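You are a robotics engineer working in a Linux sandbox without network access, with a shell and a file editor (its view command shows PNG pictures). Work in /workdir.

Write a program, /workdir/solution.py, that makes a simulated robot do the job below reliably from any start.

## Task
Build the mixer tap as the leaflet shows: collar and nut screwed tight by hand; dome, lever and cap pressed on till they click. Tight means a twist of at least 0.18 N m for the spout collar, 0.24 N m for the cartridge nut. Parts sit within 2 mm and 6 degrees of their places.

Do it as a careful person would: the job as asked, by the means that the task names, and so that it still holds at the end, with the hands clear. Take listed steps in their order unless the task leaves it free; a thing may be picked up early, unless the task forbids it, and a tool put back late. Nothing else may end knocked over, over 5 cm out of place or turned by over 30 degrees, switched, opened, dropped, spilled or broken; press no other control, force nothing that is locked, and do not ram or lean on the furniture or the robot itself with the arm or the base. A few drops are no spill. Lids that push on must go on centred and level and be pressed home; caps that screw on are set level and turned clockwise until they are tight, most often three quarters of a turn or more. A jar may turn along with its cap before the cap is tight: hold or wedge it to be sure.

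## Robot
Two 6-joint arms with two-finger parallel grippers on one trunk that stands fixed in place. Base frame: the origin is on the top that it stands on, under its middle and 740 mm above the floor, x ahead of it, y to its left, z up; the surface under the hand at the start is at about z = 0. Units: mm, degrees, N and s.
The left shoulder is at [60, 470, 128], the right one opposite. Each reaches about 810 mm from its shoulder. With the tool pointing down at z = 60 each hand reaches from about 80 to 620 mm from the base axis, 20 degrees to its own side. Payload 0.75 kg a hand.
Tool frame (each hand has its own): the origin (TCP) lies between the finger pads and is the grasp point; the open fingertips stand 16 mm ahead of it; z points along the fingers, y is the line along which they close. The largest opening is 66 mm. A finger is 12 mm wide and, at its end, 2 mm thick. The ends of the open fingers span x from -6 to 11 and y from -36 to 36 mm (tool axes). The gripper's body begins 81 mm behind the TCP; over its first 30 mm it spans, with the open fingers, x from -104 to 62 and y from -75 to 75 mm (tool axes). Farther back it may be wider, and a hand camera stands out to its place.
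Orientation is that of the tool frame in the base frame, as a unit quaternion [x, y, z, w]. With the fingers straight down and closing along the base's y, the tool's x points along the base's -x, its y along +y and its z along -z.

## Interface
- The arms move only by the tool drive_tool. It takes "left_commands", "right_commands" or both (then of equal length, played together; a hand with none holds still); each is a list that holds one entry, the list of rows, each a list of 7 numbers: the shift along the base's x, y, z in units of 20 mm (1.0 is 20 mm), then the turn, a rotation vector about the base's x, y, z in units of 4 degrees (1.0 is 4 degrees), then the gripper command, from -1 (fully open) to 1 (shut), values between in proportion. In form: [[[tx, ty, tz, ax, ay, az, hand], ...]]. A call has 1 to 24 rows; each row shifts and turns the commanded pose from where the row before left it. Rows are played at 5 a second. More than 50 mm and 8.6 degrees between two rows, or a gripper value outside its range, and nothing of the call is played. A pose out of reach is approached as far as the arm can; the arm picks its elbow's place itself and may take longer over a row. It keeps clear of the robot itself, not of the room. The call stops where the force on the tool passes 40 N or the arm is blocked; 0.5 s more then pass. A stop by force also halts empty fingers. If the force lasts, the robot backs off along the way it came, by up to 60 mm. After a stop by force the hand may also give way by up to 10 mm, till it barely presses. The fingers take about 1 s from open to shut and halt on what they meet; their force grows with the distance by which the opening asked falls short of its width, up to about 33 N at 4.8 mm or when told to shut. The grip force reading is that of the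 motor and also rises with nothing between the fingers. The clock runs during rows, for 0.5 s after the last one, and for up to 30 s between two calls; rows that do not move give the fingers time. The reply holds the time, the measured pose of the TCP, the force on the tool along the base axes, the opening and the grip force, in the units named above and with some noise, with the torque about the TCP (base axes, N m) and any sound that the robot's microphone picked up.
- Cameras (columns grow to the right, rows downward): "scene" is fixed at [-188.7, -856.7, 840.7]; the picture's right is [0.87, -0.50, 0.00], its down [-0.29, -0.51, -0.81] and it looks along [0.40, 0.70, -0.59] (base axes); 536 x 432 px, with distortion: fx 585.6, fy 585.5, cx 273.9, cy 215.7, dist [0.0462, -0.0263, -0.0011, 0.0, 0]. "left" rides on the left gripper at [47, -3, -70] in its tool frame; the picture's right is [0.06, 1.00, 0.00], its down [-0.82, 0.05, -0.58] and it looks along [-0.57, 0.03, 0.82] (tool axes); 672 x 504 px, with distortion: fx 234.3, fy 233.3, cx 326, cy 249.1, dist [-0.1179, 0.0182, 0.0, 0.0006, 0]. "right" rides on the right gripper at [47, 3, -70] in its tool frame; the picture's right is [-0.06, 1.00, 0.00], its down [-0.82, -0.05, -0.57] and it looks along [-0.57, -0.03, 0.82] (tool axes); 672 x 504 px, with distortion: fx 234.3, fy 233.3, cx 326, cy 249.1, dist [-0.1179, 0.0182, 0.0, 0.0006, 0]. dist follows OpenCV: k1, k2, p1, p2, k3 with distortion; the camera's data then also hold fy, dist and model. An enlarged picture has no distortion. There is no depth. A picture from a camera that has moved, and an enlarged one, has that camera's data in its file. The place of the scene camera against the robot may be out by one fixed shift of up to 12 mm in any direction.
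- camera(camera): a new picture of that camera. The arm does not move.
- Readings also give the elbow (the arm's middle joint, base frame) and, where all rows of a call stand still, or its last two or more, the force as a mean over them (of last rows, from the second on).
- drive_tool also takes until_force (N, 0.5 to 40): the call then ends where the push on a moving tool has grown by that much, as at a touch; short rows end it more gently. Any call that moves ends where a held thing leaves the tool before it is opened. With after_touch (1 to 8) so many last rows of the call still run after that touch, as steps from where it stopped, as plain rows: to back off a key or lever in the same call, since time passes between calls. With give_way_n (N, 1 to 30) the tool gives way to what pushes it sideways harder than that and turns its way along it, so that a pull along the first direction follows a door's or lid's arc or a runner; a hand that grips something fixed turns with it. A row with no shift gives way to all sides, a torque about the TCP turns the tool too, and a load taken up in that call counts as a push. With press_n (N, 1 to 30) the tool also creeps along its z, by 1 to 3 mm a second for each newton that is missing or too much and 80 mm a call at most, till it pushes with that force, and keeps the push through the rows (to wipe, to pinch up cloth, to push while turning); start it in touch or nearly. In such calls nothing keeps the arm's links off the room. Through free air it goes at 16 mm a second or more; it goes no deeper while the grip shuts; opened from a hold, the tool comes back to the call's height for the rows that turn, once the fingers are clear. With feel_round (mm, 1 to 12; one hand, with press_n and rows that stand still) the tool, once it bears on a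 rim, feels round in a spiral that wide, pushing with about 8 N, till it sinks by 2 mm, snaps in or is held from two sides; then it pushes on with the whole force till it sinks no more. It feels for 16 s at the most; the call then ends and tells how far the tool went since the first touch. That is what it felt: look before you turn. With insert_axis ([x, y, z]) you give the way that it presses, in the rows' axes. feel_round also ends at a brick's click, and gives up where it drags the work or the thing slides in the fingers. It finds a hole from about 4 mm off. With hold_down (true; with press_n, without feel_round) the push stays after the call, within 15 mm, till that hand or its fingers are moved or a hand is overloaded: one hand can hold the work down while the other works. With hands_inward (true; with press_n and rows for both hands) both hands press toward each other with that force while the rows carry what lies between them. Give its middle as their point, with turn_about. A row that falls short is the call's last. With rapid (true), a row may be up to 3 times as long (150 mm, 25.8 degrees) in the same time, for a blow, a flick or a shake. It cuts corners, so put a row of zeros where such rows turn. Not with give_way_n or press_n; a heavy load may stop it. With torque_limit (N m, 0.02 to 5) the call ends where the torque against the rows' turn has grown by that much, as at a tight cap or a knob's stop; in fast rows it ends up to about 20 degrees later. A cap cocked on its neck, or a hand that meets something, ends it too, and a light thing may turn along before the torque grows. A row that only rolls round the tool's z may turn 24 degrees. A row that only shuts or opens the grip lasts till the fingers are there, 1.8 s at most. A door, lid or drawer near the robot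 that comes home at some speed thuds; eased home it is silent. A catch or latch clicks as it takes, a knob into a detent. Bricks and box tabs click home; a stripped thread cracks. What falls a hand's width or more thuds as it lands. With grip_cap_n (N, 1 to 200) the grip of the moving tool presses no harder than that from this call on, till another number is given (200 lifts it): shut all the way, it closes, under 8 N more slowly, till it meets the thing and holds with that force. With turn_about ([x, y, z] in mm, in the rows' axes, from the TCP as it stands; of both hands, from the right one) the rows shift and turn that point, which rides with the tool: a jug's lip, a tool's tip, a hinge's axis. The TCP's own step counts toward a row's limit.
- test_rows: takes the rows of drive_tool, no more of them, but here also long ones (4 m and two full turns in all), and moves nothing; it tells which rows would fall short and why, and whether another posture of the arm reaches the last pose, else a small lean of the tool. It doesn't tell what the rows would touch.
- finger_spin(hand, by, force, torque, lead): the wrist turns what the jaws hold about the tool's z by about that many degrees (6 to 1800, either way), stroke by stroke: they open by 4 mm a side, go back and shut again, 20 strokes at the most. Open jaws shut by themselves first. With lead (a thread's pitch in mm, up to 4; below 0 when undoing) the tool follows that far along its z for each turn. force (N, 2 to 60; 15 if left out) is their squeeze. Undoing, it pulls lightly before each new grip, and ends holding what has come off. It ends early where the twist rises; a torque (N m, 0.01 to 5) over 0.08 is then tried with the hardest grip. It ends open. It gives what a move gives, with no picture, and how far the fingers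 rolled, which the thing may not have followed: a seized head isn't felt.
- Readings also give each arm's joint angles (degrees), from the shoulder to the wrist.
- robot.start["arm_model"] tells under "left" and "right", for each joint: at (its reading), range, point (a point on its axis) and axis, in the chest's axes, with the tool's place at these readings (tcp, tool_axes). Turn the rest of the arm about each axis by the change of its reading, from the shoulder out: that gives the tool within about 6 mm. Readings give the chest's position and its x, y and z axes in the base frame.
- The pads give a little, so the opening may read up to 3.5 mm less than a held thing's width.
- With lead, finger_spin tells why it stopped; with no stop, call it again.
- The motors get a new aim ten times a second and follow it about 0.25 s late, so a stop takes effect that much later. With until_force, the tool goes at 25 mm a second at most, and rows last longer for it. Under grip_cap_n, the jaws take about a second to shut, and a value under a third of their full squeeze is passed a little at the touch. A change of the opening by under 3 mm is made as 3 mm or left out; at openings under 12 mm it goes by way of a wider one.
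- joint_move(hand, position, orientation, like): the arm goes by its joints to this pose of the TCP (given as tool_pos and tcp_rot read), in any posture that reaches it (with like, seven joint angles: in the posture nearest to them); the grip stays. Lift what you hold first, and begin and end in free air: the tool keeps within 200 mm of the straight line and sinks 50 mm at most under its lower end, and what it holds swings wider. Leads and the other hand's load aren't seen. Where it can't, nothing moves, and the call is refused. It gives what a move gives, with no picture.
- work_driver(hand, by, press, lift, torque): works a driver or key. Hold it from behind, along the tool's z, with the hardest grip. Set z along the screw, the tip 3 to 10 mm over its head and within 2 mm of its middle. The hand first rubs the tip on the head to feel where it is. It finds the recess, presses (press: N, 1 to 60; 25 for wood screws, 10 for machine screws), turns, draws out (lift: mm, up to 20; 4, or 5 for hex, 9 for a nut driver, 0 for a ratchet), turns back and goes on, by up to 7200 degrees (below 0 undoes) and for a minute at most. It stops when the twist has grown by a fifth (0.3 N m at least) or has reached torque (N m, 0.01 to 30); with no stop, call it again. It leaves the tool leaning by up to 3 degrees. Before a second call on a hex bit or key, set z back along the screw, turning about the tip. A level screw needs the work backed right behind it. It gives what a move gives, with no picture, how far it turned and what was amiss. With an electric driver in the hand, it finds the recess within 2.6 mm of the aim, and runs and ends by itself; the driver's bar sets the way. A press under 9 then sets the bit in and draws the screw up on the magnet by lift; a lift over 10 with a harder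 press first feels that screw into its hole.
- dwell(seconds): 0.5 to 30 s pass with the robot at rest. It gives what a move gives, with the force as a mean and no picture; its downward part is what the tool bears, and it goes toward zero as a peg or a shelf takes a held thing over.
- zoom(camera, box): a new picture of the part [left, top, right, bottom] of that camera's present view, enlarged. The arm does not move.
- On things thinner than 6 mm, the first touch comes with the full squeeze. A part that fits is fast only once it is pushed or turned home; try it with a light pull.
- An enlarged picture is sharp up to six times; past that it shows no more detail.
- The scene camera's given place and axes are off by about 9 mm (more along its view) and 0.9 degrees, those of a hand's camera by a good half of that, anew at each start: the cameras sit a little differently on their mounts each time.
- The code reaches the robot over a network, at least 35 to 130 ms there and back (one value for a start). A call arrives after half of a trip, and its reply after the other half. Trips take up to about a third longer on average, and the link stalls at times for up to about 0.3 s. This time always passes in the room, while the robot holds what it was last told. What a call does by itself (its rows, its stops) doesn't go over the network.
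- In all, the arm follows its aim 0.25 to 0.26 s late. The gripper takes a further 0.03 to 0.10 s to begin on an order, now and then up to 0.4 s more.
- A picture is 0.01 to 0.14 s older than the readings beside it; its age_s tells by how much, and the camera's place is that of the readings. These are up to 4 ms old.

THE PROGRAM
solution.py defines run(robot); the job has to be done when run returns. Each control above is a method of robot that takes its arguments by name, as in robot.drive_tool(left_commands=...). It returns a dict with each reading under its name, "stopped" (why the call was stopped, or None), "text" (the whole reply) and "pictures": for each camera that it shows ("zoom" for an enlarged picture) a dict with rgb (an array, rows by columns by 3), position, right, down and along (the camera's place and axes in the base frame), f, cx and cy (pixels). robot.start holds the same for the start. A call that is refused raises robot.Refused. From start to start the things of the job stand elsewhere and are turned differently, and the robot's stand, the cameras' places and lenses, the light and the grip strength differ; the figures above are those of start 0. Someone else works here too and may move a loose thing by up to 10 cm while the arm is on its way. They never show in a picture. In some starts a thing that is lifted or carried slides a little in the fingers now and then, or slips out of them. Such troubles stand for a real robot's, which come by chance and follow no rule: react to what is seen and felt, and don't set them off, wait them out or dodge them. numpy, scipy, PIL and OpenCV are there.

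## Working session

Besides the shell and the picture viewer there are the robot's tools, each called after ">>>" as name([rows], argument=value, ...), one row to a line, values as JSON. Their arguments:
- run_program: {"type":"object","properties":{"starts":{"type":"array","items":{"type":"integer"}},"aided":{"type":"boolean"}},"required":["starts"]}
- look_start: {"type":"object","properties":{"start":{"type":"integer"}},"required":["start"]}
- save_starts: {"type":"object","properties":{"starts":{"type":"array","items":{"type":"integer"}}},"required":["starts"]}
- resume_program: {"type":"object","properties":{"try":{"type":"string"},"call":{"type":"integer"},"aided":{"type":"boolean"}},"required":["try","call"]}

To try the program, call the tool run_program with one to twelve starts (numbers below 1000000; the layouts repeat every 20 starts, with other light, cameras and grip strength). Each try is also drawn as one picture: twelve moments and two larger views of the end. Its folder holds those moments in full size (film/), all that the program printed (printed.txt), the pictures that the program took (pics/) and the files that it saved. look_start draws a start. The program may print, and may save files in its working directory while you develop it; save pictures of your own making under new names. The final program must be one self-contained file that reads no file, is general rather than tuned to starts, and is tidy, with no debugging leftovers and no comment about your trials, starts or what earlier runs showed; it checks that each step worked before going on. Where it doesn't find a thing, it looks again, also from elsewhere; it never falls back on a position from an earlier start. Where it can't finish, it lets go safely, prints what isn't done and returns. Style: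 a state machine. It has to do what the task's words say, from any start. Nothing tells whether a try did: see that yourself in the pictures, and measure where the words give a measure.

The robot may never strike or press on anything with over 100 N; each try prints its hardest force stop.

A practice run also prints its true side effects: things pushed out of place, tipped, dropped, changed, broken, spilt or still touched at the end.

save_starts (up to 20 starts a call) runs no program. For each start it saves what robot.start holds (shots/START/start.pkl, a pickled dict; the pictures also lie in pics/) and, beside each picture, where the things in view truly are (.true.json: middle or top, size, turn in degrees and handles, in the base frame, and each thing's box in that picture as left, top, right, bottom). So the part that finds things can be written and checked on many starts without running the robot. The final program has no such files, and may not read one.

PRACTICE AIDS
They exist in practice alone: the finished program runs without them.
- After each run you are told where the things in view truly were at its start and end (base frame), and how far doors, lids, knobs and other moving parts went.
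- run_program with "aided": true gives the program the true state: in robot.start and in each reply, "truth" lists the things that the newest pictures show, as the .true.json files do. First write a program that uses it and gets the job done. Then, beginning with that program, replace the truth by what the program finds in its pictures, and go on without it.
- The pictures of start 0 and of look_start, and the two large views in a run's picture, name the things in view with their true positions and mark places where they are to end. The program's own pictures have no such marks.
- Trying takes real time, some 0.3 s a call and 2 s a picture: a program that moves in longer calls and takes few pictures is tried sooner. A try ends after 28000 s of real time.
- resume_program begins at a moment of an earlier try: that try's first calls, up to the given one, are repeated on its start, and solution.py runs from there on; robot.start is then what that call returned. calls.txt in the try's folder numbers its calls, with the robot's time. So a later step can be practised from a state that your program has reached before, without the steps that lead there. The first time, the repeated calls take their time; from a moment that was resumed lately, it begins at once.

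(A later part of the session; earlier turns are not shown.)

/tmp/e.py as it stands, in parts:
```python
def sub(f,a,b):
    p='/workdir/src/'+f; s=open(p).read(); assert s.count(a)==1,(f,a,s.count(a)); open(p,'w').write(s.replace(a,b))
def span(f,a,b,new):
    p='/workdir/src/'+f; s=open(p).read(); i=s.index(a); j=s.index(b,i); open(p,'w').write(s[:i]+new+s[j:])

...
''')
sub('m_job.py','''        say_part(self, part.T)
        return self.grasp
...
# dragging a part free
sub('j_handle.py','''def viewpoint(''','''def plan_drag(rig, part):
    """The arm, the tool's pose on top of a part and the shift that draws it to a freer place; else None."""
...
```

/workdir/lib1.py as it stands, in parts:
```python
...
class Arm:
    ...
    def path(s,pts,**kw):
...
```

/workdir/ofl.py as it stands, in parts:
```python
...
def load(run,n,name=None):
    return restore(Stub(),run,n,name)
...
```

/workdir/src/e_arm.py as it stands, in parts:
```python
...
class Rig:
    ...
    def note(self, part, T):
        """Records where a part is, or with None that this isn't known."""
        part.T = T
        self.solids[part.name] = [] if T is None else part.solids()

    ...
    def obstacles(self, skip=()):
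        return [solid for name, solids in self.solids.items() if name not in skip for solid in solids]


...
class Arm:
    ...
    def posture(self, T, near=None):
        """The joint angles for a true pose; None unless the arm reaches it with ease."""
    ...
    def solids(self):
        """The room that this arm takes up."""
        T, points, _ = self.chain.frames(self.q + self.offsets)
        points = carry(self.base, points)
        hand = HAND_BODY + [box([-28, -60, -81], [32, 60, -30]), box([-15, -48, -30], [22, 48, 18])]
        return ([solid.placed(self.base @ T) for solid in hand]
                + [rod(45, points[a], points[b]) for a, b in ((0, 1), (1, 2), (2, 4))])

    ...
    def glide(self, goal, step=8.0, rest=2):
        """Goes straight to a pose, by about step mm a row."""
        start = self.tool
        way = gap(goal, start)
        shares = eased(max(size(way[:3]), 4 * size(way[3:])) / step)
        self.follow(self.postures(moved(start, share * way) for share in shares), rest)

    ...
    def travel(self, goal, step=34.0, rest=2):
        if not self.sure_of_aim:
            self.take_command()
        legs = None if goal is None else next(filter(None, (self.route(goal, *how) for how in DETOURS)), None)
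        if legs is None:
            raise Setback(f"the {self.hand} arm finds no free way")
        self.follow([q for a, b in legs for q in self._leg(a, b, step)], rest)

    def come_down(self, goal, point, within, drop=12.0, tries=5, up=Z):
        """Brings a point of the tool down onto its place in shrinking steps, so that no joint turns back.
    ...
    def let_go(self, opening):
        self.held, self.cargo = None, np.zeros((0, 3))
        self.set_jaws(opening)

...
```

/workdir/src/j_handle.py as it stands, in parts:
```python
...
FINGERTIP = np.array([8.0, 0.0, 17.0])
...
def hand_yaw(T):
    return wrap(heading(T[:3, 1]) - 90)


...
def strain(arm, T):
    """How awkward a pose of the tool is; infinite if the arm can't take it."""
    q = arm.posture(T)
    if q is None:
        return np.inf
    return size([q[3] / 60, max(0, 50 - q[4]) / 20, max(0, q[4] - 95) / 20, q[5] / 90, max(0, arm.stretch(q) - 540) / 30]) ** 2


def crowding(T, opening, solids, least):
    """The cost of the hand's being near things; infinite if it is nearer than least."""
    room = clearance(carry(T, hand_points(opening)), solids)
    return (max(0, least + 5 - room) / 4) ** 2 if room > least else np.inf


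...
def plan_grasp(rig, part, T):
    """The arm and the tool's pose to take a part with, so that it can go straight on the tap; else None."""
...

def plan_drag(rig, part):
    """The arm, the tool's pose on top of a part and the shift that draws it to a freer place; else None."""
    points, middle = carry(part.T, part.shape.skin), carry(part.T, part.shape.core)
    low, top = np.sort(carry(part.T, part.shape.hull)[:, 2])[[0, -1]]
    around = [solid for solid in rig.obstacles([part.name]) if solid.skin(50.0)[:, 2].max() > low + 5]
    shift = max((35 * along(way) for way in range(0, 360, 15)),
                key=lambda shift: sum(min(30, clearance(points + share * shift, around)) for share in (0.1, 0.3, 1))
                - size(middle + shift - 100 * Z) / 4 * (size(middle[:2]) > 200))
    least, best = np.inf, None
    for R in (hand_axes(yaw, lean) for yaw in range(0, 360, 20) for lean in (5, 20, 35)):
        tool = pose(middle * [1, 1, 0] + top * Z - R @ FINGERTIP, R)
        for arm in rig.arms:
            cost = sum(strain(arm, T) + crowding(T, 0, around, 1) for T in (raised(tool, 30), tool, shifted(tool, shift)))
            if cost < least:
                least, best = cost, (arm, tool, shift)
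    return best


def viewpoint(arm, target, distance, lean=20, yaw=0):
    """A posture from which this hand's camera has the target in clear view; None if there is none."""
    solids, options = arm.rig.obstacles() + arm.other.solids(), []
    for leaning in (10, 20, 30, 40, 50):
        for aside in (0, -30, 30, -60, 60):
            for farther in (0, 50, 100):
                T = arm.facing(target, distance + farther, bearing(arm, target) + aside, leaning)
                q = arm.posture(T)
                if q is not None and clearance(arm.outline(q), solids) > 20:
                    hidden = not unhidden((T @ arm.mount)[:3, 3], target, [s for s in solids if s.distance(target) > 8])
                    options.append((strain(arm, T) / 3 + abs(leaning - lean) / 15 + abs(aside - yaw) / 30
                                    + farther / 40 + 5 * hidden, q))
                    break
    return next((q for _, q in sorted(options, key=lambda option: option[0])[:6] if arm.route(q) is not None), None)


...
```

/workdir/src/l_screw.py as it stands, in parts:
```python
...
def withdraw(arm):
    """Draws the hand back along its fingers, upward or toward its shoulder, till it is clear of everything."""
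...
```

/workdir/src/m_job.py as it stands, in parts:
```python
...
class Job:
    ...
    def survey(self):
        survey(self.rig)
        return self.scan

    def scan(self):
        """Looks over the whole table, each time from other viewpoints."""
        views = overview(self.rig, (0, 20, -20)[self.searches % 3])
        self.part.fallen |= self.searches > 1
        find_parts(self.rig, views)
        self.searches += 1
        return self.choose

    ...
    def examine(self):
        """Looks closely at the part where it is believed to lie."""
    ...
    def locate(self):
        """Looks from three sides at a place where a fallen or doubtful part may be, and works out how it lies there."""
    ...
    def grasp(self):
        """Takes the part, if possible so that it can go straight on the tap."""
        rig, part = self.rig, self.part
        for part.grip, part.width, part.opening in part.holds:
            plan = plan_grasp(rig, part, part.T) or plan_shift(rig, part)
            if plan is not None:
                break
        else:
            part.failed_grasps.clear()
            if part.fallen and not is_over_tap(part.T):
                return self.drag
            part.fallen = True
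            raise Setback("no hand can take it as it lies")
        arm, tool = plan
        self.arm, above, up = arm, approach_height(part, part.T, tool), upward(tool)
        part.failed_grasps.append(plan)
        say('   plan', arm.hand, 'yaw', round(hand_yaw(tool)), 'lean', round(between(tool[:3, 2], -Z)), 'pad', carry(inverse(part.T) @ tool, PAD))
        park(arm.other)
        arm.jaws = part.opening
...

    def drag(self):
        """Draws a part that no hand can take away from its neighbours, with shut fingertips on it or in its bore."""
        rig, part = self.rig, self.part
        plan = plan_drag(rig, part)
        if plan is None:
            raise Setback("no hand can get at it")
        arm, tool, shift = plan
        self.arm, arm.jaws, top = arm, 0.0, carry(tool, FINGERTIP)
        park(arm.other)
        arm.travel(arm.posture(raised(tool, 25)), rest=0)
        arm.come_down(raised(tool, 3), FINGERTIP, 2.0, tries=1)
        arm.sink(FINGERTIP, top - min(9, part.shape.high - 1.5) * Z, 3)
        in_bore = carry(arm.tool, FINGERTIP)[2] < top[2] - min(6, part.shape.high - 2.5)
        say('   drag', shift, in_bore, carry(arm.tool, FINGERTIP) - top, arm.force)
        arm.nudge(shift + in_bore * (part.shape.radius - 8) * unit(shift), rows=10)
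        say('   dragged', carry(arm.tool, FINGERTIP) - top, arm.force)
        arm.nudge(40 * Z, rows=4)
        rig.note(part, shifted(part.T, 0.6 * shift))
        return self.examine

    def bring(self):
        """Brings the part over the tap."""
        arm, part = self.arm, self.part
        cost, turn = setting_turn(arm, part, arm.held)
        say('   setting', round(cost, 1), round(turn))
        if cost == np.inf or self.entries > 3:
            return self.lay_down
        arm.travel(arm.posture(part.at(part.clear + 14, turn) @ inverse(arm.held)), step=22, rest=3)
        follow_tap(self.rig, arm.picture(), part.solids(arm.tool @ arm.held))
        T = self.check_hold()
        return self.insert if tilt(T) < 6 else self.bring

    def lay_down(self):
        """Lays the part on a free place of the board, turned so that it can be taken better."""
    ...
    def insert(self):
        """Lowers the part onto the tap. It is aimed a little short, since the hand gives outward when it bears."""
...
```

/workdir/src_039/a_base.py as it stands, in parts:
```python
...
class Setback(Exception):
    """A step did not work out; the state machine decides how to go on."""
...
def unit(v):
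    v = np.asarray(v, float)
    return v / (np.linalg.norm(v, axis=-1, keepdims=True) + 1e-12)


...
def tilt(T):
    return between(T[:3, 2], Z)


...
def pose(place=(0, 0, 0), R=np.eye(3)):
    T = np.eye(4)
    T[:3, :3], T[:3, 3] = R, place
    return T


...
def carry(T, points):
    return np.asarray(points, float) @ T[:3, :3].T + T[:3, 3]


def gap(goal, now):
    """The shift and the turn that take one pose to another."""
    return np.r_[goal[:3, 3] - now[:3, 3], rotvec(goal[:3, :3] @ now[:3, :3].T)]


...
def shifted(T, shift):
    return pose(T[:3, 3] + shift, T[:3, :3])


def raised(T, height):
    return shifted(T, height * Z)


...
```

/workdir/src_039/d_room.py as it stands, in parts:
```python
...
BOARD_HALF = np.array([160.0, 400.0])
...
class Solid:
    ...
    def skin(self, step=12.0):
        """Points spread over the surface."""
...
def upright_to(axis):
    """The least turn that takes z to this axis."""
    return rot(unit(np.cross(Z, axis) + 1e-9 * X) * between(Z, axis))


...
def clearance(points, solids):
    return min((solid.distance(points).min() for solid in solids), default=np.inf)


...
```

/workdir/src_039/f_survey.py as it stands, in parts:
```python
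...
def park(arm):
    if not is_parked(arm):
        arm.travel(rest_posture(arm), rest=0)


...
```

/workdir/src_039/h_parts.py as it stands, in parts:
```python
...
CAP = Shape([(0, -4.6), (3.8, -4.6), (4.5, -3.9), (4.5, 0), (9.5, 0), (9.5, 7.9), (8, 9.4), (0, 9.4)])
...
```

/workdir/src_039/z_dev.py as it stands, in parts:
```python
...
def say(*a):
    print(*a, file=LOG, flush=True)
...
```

```bash
cd /workdir; for r in runs/040_*; do echo $r; grep -h 'DRAG\|  drag\|Trace\|Error' $r/log.txt | cut -c1-150; done
```

```text
runs/040_start305
   drag [-30.31 -17.5    0.  ] True [ 0.13 -0.14 -8.63] [-1.   0.   2.2]
   dragged [-42.66 -24.25 -10.81] [0.01 4.4  1.7 ]
DRAG collar 0 -> 0 [-26.33 -23.1    0.2 ]
   drag [17.5  30.31  0.  ] False [ 3.   -0.09 -0.63] [ 3.    1.54 10.31]
   dragged [ 13.15  27.17 -12.72] [-5.22 -1.73 -0.41]
DRAG cartridge 91 -> 91 [0.31 2.25 0.13]
   drag [24.75 24.75  0.  ] True [ 0.82  0.06 -9.07] [0.91 0.69 0.9 ]
   dragged [ 33.89  29.12 -12.42] [-4.65 -3.44  0.18]
DRAG nut 1 -> 31 [31.05 25.75 -5.42]
   drag [ 30.31 -17.5    0.  ] True [-0.23 -1.57 -8.32] [0.61 1.09 1.5 ]
   dragged [ 40.38 -23.03 -10.22] [-3.41 -0.36  2.49]
DRAG dome 2 -> 2 [ 40.55 -19.44   0.53]
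   drag [-30.31  17.5    0.  ] True [ 0.62 -0.69 -9.74] [ 1.29 -0.62  2.5 ]
   dragged [-41.84  21.67 -15.2 ] [ 3.12  1.66 -0.39]
DRAG lever 22 -> 22 [-6.65 -0.    0.28]
DRAG cap setback there is no place to lay it down
runs/040_start308
   drag [-33.81  -9.06   0.  ] True [ 0.76 -0.37 -8.76] [ 0.61 -0.2   1.5 ]
   dragged [-49.9  -13.5  -12.16] [ 1.   -2.2   0.29]
DRAG collar 15 -> 15 [ 0.1   0.21 -0.11]
   drag [17.5  30.31  0.  ] False [ 3.62 -0.4   0.94] [ 2.67 -2.71  8.58]
   dragged [ 15.34  31.55 -14.5 ] [ 1.51 -1.2   1.39]
DRAG cartridge 89 -> 89 [2.67 1.28 0.28]
   drag [35.  0.  0.] True [ 0.72  0.67 -8.37] [ 0.8  -0.27  1.21]
   dragged [ 43.55  -0.55 -12.82] [-4.05 -2.39  1.2 ]
DRAG nut 1 -> 1 [43.16  4.52 -0.11]
   drag [ 9.06 33.81  0.  ] True [ -1.38  -0.42 -11.01] [0.99 0.03 0.91]
   dragged [ 13.62  47.48 -15.08] [-5.19 -4.23  0.01]
DRAG dome 2 -> 24 [13.91 44.07 -1.26]
   drag [-33.81  -9.06   0.  ] True [ 1.5  -1.29 -9.39] [-1.2  -1.85  8.31]
   dragged [-40.9  -12.28 -12.53] [5.03 1.58 5.71]
DRAG lever 21 -> 22 [-37.8   -6.24  -0.33]
DRAG cap setback there is no place to lay it down
runs/040_start314
   drag [-30.31 -17.5    0.  ] True [ -0.61  -0.62 -11.4 ] [-0.51 -0.8   1.7 ]
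   dragged [-40.06 -20.03 -13.87] [3.08 7.06 5.22]
DRAG collar 0 -> 0 [-30.47 -20.3    0.63]
   drag [  9.06 -33.81   0.  ] False [ 5.52 -4.35 -0.08] [ 2.62 -1.76 20.7 ]
   dragged [  2.43 -30.02 -10.13] [-1.76  2.82 -1.4 ]
DRAG cartridge setback it is not here
   drag [ 24.75 -24.75   0.  ] True [ 0.89 -0.64 -8.56] [ 0.02 -1.2   1.2 ]
   dragged [ 28.64 -31.31 -10.9 ] [-2.48 -0.52  2.42]
DRAG nut 1 -> 1 [ 26.77 -25.66  -0.23]
   drag [30.31 17.5   0.  ] True [  0.6   -0.22 -10.16] [0.5  0.31 1.2 ]
   dragged [ 43.68  24.67 -12.28] [-5.15 -3.86  0.65]
DRAG dome setback it is not here
   drag [33.81 -9.06  0.  ] True [ 0.14  2.33 -6.35] [-1.03  0.53 11.71]
   dragged [36.25 -1.46 -5.98] [-5.03 -0.83  8.84]
DRAG lever 27 -> 29 [36.26 -1.32 -2.15]
DRAG cap setback there is no place to lay it down
runs/040_start317
   drag [-33.81  -9.06   0.  ] True [-0.22  0.65 -8.76] [-0.01 -0.3   0.9 ]
   dragged [-50.   -12.45 -10.48] [0.3 0.6 0.6]
DRAG collar 15 -> 15 [-0.04 -0.01 -0.11]
   drag [-17.5  -30.31   0.  ] False [ 1.52  1.69 -0.89] [0.1  0.61 6.2 ]
   dragged [-21.96 -29.25 -23.17] [ 5.08  2.93 -1.21]
DRAG cartridge setback it is not here
   drag [ 9.06 33.81  0.  ] True [ 0.51  0.83 -8.64] [0.6 0.1 0.4]
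   dragged [ 12.14  43.38 -11.41] [-2.88 -2.62  2.11]
DRAG nut 1 -> 1 [14.89 41.9  -0.08]
   drag [35.  0.  0.] True [-0.71 -0.14 -8.7 ] [ 0.9  -0.19  1.  ]
   dragged [ 48.43   0.94 -12.24] [-4.58 -2.73 -0.29]
DRAG dome 2 -> 18 [38.68  3.68 -3.38]
   drag [ 0. 35.  0.] True [ 0.32 -1.27 -8.34] [-0.54  0.8   7.1 ]
   dragged [ -3.32  40.27 -11.41] [ 0.96 -5.9   5.9 ]
DRAG lever 20 -> 22 [-4.19 36.6  -0.21]
DRAG cap setback there is no place to lay it down
```

```bash
cd /workdir && export OMP_NUM_THREADS=1 OPENBLAS_NUM_THREADS=1 && cat ed.py - > /tmp/e.py <<'E'

span('j_handle.py','def plan_drag(','def viewpoint(','''def plan_push(rig, part):
    """The arm, the pose of its shut fingers in a part's bore or behind it, and their way to push it free; else None."""
    points, middle = carry(part.T, part.shape.skin), carry(part.T, part.shape.core)
    floor = carry(part.T, part.shape.hull)[:, 2].min()
    around = [solid for solid in rig.obstacles([part.name]) if solid.skin(50.0)[:, 2].max() > floor + 5]
    bore = part.shape.section[:, 0].min() * (abs(part.T[2, 2]) > 0.8)
    least, best = np.inf, None
    for way in map(along, range(0, 360, 20)):
        tip = middle * [1, 1, 0] + (floor + 5) * Z + (bore == 0) * (((points - middle) @ way).min() - 12) * way
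        shift, own = (25 + (bore or 12)) * way, part.solids() * (bore == 0)
        cost = sum(max(0, 25 - clearance(points + step * way, around)) for step in (4, 12, 25)) / 2
        cost += (np.abs(middle + 45 * way)[:2] - BOARD_HALF).clip(0).sum() / 4 - 4 * abs(way @ part.T[:3, 2])
        for R in (hand_axes(yaw, lean) for yaw in range(0, 360, 30) for lean in (5, 25) if cost < least):
            tool = pose(tip - R @ FINGERTIP, R)
            cramped = crowding(tool, 0, around + own, 1) + crowding(shifted(tool, shift), 0, around, 1)
            for arm in rig.arms if cost + cramped < least else ():
                total = cost + cramped + sum(strain(arm, T) for T in (raised(tool, 60), shifted(tool, shift)))
                if total < least:
                    least, best = total, (arm, tool, shift)
    return best


''')
span('m_job.py','    def drag(self):','    def bring(self):','''    def push(self):
        """Pushes a part that no hand can take away from its neighbours."""
        rig, part = self.rig, self.part
        plan = plan_push(rig, part)
        if plan is None:
            raise Setback("no hand can get at it")
        arm, tool, shift = plan
        self.arm, above = arm, carry(part.T, part.shape.skin)[:, 2].max() - carry(tool, FINGERTIP)[2] + 12
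        park(arm.other)
        arm.jaws = 0.0
        arm.travel(arm.posture(raised(tool, above)), rest=0)
        arm.come_down(tool, FINGERTIP, 2.0, drop=above - 5, tries=1)
        say('   push', shift, gap(arm.tool, tool), arm.force)
        arm.glide(shifted(tool, shift), 3)
        say('   pushed', gap(arm.tool, shifted(tool, shift)), arm.force)
        arm.glide(shifted(tool, shift - 6 * unit(shift) + above * Z), 8)
        rig.note(part, shifted(part.T, 25 * unit(shift)))
        return self.examine

''')
sub('m_job.py','return self.drag','return self.push')
E
python /tmp/e.py
cat > exp/drag.py <<'E'
MOST_STEPS = 12
def main(job, state):
    rig = job.rig; job.survey(); job.scan()
    for p in rig.parts:
        if p.name not in ('collar', 'cartridge', 'nut', 'lever', 'cap'): continue
        job.part = p
        try:
            if p.T is None: continue
            job.examine()
            if p.name == 'cartridge' and tilt(p.T) < 45: continue
            if p.name in ('lever', 'cap'):
                globals()['SETTING_LEANS'] = range(45, 56, 5) if p.name == 'cap' else range(15, 56, 5)
                if job.grasp().__name__ != 'bring': continue
                places = resting_places; globals()['resting_places'] = lambda r, q: [x for x in places(r, q) if tilt(x[1]) > 45 or p.name == 'lever']
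                try: job.lay_down()
                finally: globals()['resting_places'] = places
                job.locate()
            p.fallen = True
            for k in range(1 + (p.name == 'cap')):
                a = carry(p.T, p.shape.core); t = tilt(p.T)
                job.push(); job.locate()
                say('DRAG', p.name, round(t), '->', round(tilt(p.T)), carry(p.T, p.shape.core) - a)
        except Setback as s:
            say('DRAG', p.name, 'setback', s)
            try: job.arm.let_go(66); withdraw(job.arm)
            except Setback: pass
E
cat > /tmp/t.py <<'E'
import sys; sys.path.insert(0,'/workdir')
from ofl import *
job,st=load('038_start269',352,'locate'); rig,part=job.rig,job.part
R=upright_to(np.array([-0.24,-0.97,0])); rig.note(part,pose(np.array([77,-181,21.5])-R@CAP.core,R)); t=time.time()
arm,tool,shift=plan_push(rig,part); print(arm.hand,carry(tool,FINGERTIP),hand_yaw(tool),shift,time.time()-t)
rig.note(part,shifted(part.T,25*unit(shift))); print(plan_grasp(rig,part,part.T) is not None)
E
python /tmp/t.py; ./build.sh exp/drag.py
```

```text
Traceback (most recent call last):
  File "/tmp/t.py", line 5, in <module>
    arm,tool,shift=plan_push(rig,part); print(arm.hand,carry(tool,FINGERTIP),hand_yaw(tool),shift,time.time()-t)
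                   ~~~~~~~~~^^^^^^^^^^
  File "/workdir/src/j_handle.py", line 178, in plan_push
    shift, own = (25 + (bore or 12)) * way, part.solids() * (bore == 0)
                                            ~~~~~~~~~~~~~~^~~~~~~~~~~~~
TypeError: can't multiply sequence by non-int of type 'numpy.bool'
```

>>> run_program(starts=[325,328,337], aided=true)

```text
start 325: the program ran to its end; ended at 139 s after 55 calls; force stops 0; side effects: none; picture: runs/041_start325/film.png
truly, at the start (base frame, mm): slide ring middle [470.0, 205.0, 27.0], turned 180.0 degrees; tap spout middle [416.0, 105.0, 52.0], turned -90.0 degrees; slide ring middle [380.0, 205.0, 27.0], turned 180.0 degrees; tap cartridge middle [596.0, -263.0, 17.0], turned 91.0 degrees; spout collar middle [170.0, 71.0, 7.0], turned -57.0 degrees; cartridge nut middle [510.0, -129.0, 23.0], turned -177.0 degrees; dome cover middle [399.0, -193.0, 22.0], turned -83.0 degrees; tap lever middle [447.0, -325.0, 32.0], turned -90.0 degrees; lever cap middle [330.0, -315.0, 26.0], turned -90.0 degrees; tap body middle [370.0, -65.0, 87.0], turned -90.0 degrees; tap parts board middle [370.0, -65.0, 31.0], turned -90.0 degrees; mixer tap leaflet middle [694.0, 30.0, 133.0], turned -96.0 degrees
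truly, at the end (base frame, mm): slide ring middle [470.0, 205.0, 27.0], turned 180.0 degrees; tap spout middle [416.0, 105.0, 52.0], turned -90.0 degrees; slide ring middle [380.0, 205.0, 27.0], turned 180.0 degrees; tap cartridge middle [596.0, -263.0, 17.0], turned 91.0 degrees; spout collar middle [170.0, 71.0, 7.0], turned -57.0 degrees; cartridge nut middle [510.0, -129.0, 23.0], turned -177.0 degrees; dome cover middle [399.0, -193.0, 22.0], turned -83.0 degrees; tap lever middle [447.0, -325.0, 32.0], turned -90.0 degrees; lever cap middle [330.0, -315.0, 26.0], turned -90.0 degrees; tap body middle [370.0, -65.0, 87.0], turned -90.0 degrees; tap parts board middle [370.0, -65.0, 31.0], turned -90.0 degrees; orange t-shirt middle [672.0, -484.0, 44.0], its own corners (two of the hem, then the upper outer ends) [[680.0, -577.0, 3.0], [654.0, -473.0, 2.0], [801.0, -564.0, 12.0], [613.0, -552.0, 1.0]], the middle of its top edge [704.0, -373.0, 5.0], 12% lying open
n.py", line 2655, in main
    job.push(); job.locate()
    ~~~~~~~~^^
  File "solution.py", line 2345, in push
    plan = plan_push(rig, part)
  File "solution.py", line 1828, in plan_push
    shift, own = (25 + (bore or 12)) * way, part.solids() * (bore == 0)
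                                            ~~~~~~~~~~~~~~^~~~~~~~~~~~~
TypeError: can't multiply sequence by non-int of type 'numpy.bool'

start 328: the program ran to its end; ended at 137 s after 55 calls; force stops 0; side effects: none; picture: runs/041_start328/film.png
truly, at the start (base frame, mm): slide ring middle [470.0, 255.0, 27.0], turned 180.0 degrees; tap spout middle [416.0, 155.0, 52.0], turned -90.0 degrees; slide ring middle [380.0, 255.0, 27.0], turned 180.0 degrees; tap cartridge middle [551.0, 23.0, 17.0], turned 5.0 degrees; spout collar middle [187.0, 201.0, 13.0], turned 60.0 degrees; cartridge nut middle [383.0, -160.0, 23.0], turned 69.0 degrees; dome cover middle [524.0, -124.0, 22.0], turned -78.0 degrees; tap lever middle [447.0, -275.0, 32.0], turned -90.0 degrees; lever cap middle [330.0, -265.0, 26.0], turned -90.0 degrees; tap body middle [370.0, -15.0, 87.0], turned -90.0 degrees; tap parts board middle [370.0, -15.0, 31.0], turned -90.0 degrees; mixer tap leaflet middle [690.0, -15.0, 133.0], turned -90.0 degrees
truly, at the end (base frame, mm): slide ring middle [470.0, 255.0, 27.0], turned 180.0 degrees; tap spout middle [416.0, 155.0, 52.0], turned -90.0 degrees; slide ring middle [380.0, 255.0, 27.0], turned 180.0 degrees; tap cartridge middle [551.0, 23.0, 17.0], turned 5.0 degrees; spout collar middle [187.0, 201.0, 13.0], turned 60.0 degrees; cartridge nut middle [383.0, -160.0, 23.0], turned 69.0 degrees; dome cover middle [524.0, -124.0, 22.0], turned -78.0 degrees; tap lever middle [447.0, -275.0, 32.0], turned -90.0 degrees; lever cap middle [330.0, -265.0, 26.0], turned -90.0 degrees; tap body middle [370.0, -15.0, 87.0], turned -90.0 degrees; tap parts board middle [370.0, -15.0, 31.0], turned -90.0 degrees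; orange t-shirt middle [672.0, -434.0, 44.0], its own corners (two of the hem, then the upper outer ends) [[680.0, -527.0, 3.0], [654.0, -423.0, 2.0], [801.0, -514.0, 12.0], [613.0, -502.0, 1.0]], the middle of its top edge [704.0, -323.0, 5.0], 12% lying open
n.py", line 2655, in main
    job.push(); job.locate()
    ~~~~~~~~^^
  File "solution.py", line 2345, in push
    plan = plan_push(rig, part)
  File "solution.py", line 1828, in plan_push
    shift, own = (25 + (bore or 12)) * way, part.solids() * (bore == 0)
                                            ~~~~~~~~~~~~~~^~~~~~~~~~~~~
TypeError: can't multiply sequence by non-int of type 'numpy.bool'

start 337: the program ran to its end; ended at 134 s after 55 calls; force stops 0; side effects: none; picture: runs/041_start337/film.png
truly, at the start (base frame, mm): slide ring middle [470.0, 205.0, 27.0], turned 180.0 degrees; tap spout middle [416.0, 105.0, 52.0], turned -90.0 degrees; slide ring middle [380.0, 205.0, 27.0], turned 180.0 degrees; tap cartridge middle [619.0, -202.0, 18.0], turned 85.0 degrees; spout collar middle [186.0, 125.0, 13.0], turned -111.0 degrees; cartridge nut middle [413.0, -270.0, 23.0], turned 174.0 degrees; dome cover middle [508.0, -120.0, 22.0], turned -14.0 degrees; tap lever middle [447.0, -325.0, 32.0], turned -90.0 degrees; lever cap middle [330.0, -315.0, 26.0], turned -90.0 degrees; tap body middle [370.0, -65.0, 87.0], turned -90.0 degrees; tap parts board middle [370.0, -65.0, 31.0], turned -90.0 degrees; mixer tap leaflet middle [683.0, 50.0, 133.0], turned -85.0 degrees
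truly, at the end (base frame, mm): slide ring middle [470.0, 205.0, 27.0], turned 180.0 degrees; tap spout middle [416.0, 105.0, 52.0], turned -90.0 degrees; slide ring middle [380.0, 205.0, 27.0], turned 180.0 degrees; tap cartridge middle [619.0, -202.0, 18.0], turned 85.0 degrees; spout collar middle [186.0, 125.0, 13.0], turned -111.0 degrees; cartridge nut middle [413.0, -270.0, 23.0], turned 174.0 degrees; dome cover middle [508.0, -120.0, 22.0], turned -14.0 degrees; tap lever middle [447.0, -325.0, 32.0], turned -90.0 degrees; lever cap middle [330.0, -315.0, 26.0], turned -90.0 degrees; tap body middle [370.0, -65.0, 87.0], turned -90.0 degrees; tap parts board middle [370.0, -65.0, 31.0], turned -90.0 degrees; orange t-shirt middle [672.0, -484.0, 44.0], its own corners (two of the hem, then the upper outer ends) [[680.0, -577.0, 3.0], [654.0, -473.0, 2.0], [801.0, -564.0, 12.0], [613.0, -552.0, 1.0]], the middle of its top edge [704.0, -373.0, 5.0], 12% lying open
n.py", line 2655, in main
    job.push(); job.locate()
    ~~~~~~~~^^
  File "solution.py", line 2345, in push
    plan = plan_push(rig, part)
  File "solution.py", line 1828, in plan_push
    shift, own = (25 + (bore or 12)) * way, part.solids() * (bore == 0)
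                                            ~~~~~~~~~~~~~~^~~~~~~~~~~~~
TypeError: can't multiply sequence by non-int of type 'numpy.bool'
```

```bash
cd /workdir; for r in runs/041_*; do echo $r; grep -h 'DRAG\|  push\|Trace\|Error' $r/log.txt | cut -c1-150; done
```

```text
runs/041_start325
Traceback (most recent call last):
TypeError: can't multiply sequence by non-int of type 'numpy.bool'
runs/041_start328
Traceback (most recent call last):
TypeError: can't multiply sequence by non-int of type 'numpy.bool'
runs/041_start337
Traceback (most recent call last):
TypeError: can't multiply sequence by non-int of type 'numpy.bool'
```

```bash
cd /workdir; grep -n "plan_push" -r src; sed -n '/def plan_push/,/^def /p' src/j_handle.py; cat /tmp/t.py; cat exp/drag.py; cat build.sh
```

```text
src/m_job.py:188:        plan = plan_push(rig, part)
src/j_handle.py:169:def plan_push(rig, part):
def plan_push(rig, part):
    """The arm, the pose of its shut fingers in a part's bore or behind it, and their way to push it free; else None."""
    points, middle = carry(part.T, part.shape.skin), carry(part.T, part.shape.core)
    floor = carry(part.T, part.shape.hull)[:, 2].min()
    around = [solid for solid in rig.obstacles([part.name]) if solid.skin(50.0)[:, 2].max() > floor + 5]
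    bore = part.shape.section[:, 0].min() * (abs(part.T[2, 2]) > 0.8)
    least, best = np.inf, None
    for way in map(along, range(0, 360, 20)):
        tip = middle * [1, 1, 0] + (floor + 5) * Z + (bore == 0) * (((points - middle) @ way).min() - 12) * way
        shift, own = (25 + (bore or 12)) * way, part.solids() * (bore == 0)
        cost = sum(max(0, 25 - clearance(points + step * way, around)) for step in (4, 12, 25)) / 2
        cost += (np.abs(middle + 45 * way)[:2] - BOARD_HALF).clip(0).sum() / 4 - 4 * abs(way @ part.T[:3, 2])
        for R in (hand_axes(yaw, lean) for yaw in range(0, 360, 30) for lean in (5, 25) if cost < least):
            tool = pose(tip - R @ FINGERTIP, R)
            cramped = crowding(tool, 0, around + own, 1) + crowding(shifted(tool, shift), 0, around, 1)
            for arm in rig.arms if cost + cramped < least else ():
                total = cost + cramped + sum(strain(arm, T) for T in (raised(tool, 60), shifted(tool, shift)))
                if total < least:
                    least, best = total, (arm, tool, shift)
    return best


def viewpoint(arm, target, distance, lean=20, yaw=0):
import sys; sys.path.insert(0,'/workdir')
from ofl import *
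job,st=load('038_start269',352,'locate'); rig,part=job.rig,job.part
R=upright_to(np.array([-0.24,-0.97,0])); rig.note(part,pose(np.array([77,-181,21.5])-R@CAP.core,R)); t=time.time()
arm,tool,shift=plan_push(rig,part); print(arm.hand,carry(tool,FINGERTIP),hand_yaw(tool),shift,time.time()-t)
rig.note(part,shifted(part.T,25*unit(shift))); print(plan_grasp(rig,part,part.T) is not None)
MOST_STEPS = 12
def main(job, state):
    rig = job.rig; job.survey(); job.scan()
    for p in rig.parts:
        if p.name not in ('collar', 'cartridge', 'nut', 'lever', 'cap'): continue
        job.part = p
        try:
            if p.T is None: continue
            job.examine()
            if p.name == 'cartridge' and tilt(p.T) < 45: continue
            if p.name in ('lever', 'cap'):
                globals()['SETTING_LEANS'] = range(45, 56, 5) if p.name == 'cap' else range(15, 56, 5)
                if job.grasp().__name__ != 'bring': continue
                places = resting_places; globals()['resting_places'] = lambda r, q: [x for x in places(r, q) if tilt(x[1]) > 45 or p.name == 'lever']
                try: job.lay_down()
                finally: globals()['resting_places'] = places
                job.locate()
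            p.fallen = True
            for k in range(1 + (p.name == 'cap')):
                a = carry(p.T, p.shape.core); t = tilt(p.T)
                job.push(); job.locate()
                say('DRAG', p.name, round(t), '->', round(tilt(p.T)), carry(p.T, p.shape.core) - a)
        except Setback as s:
            say('DRAG', p.name, 'setback', s)
            try: job.arm.let_go(66); withdraw(job.arm)
            except Setback: pass
#!/bin/sh
# build.sh [experiment.py]: with an argument builds a development version
cd /workdir
if [ -n "$1" ]; then cat src/[a-y]_*.py src/z_dev.py "$@" > solution.py; else cat src/[a-y]_*.py > solution.py; fi
python -m py_compile solution.py
```

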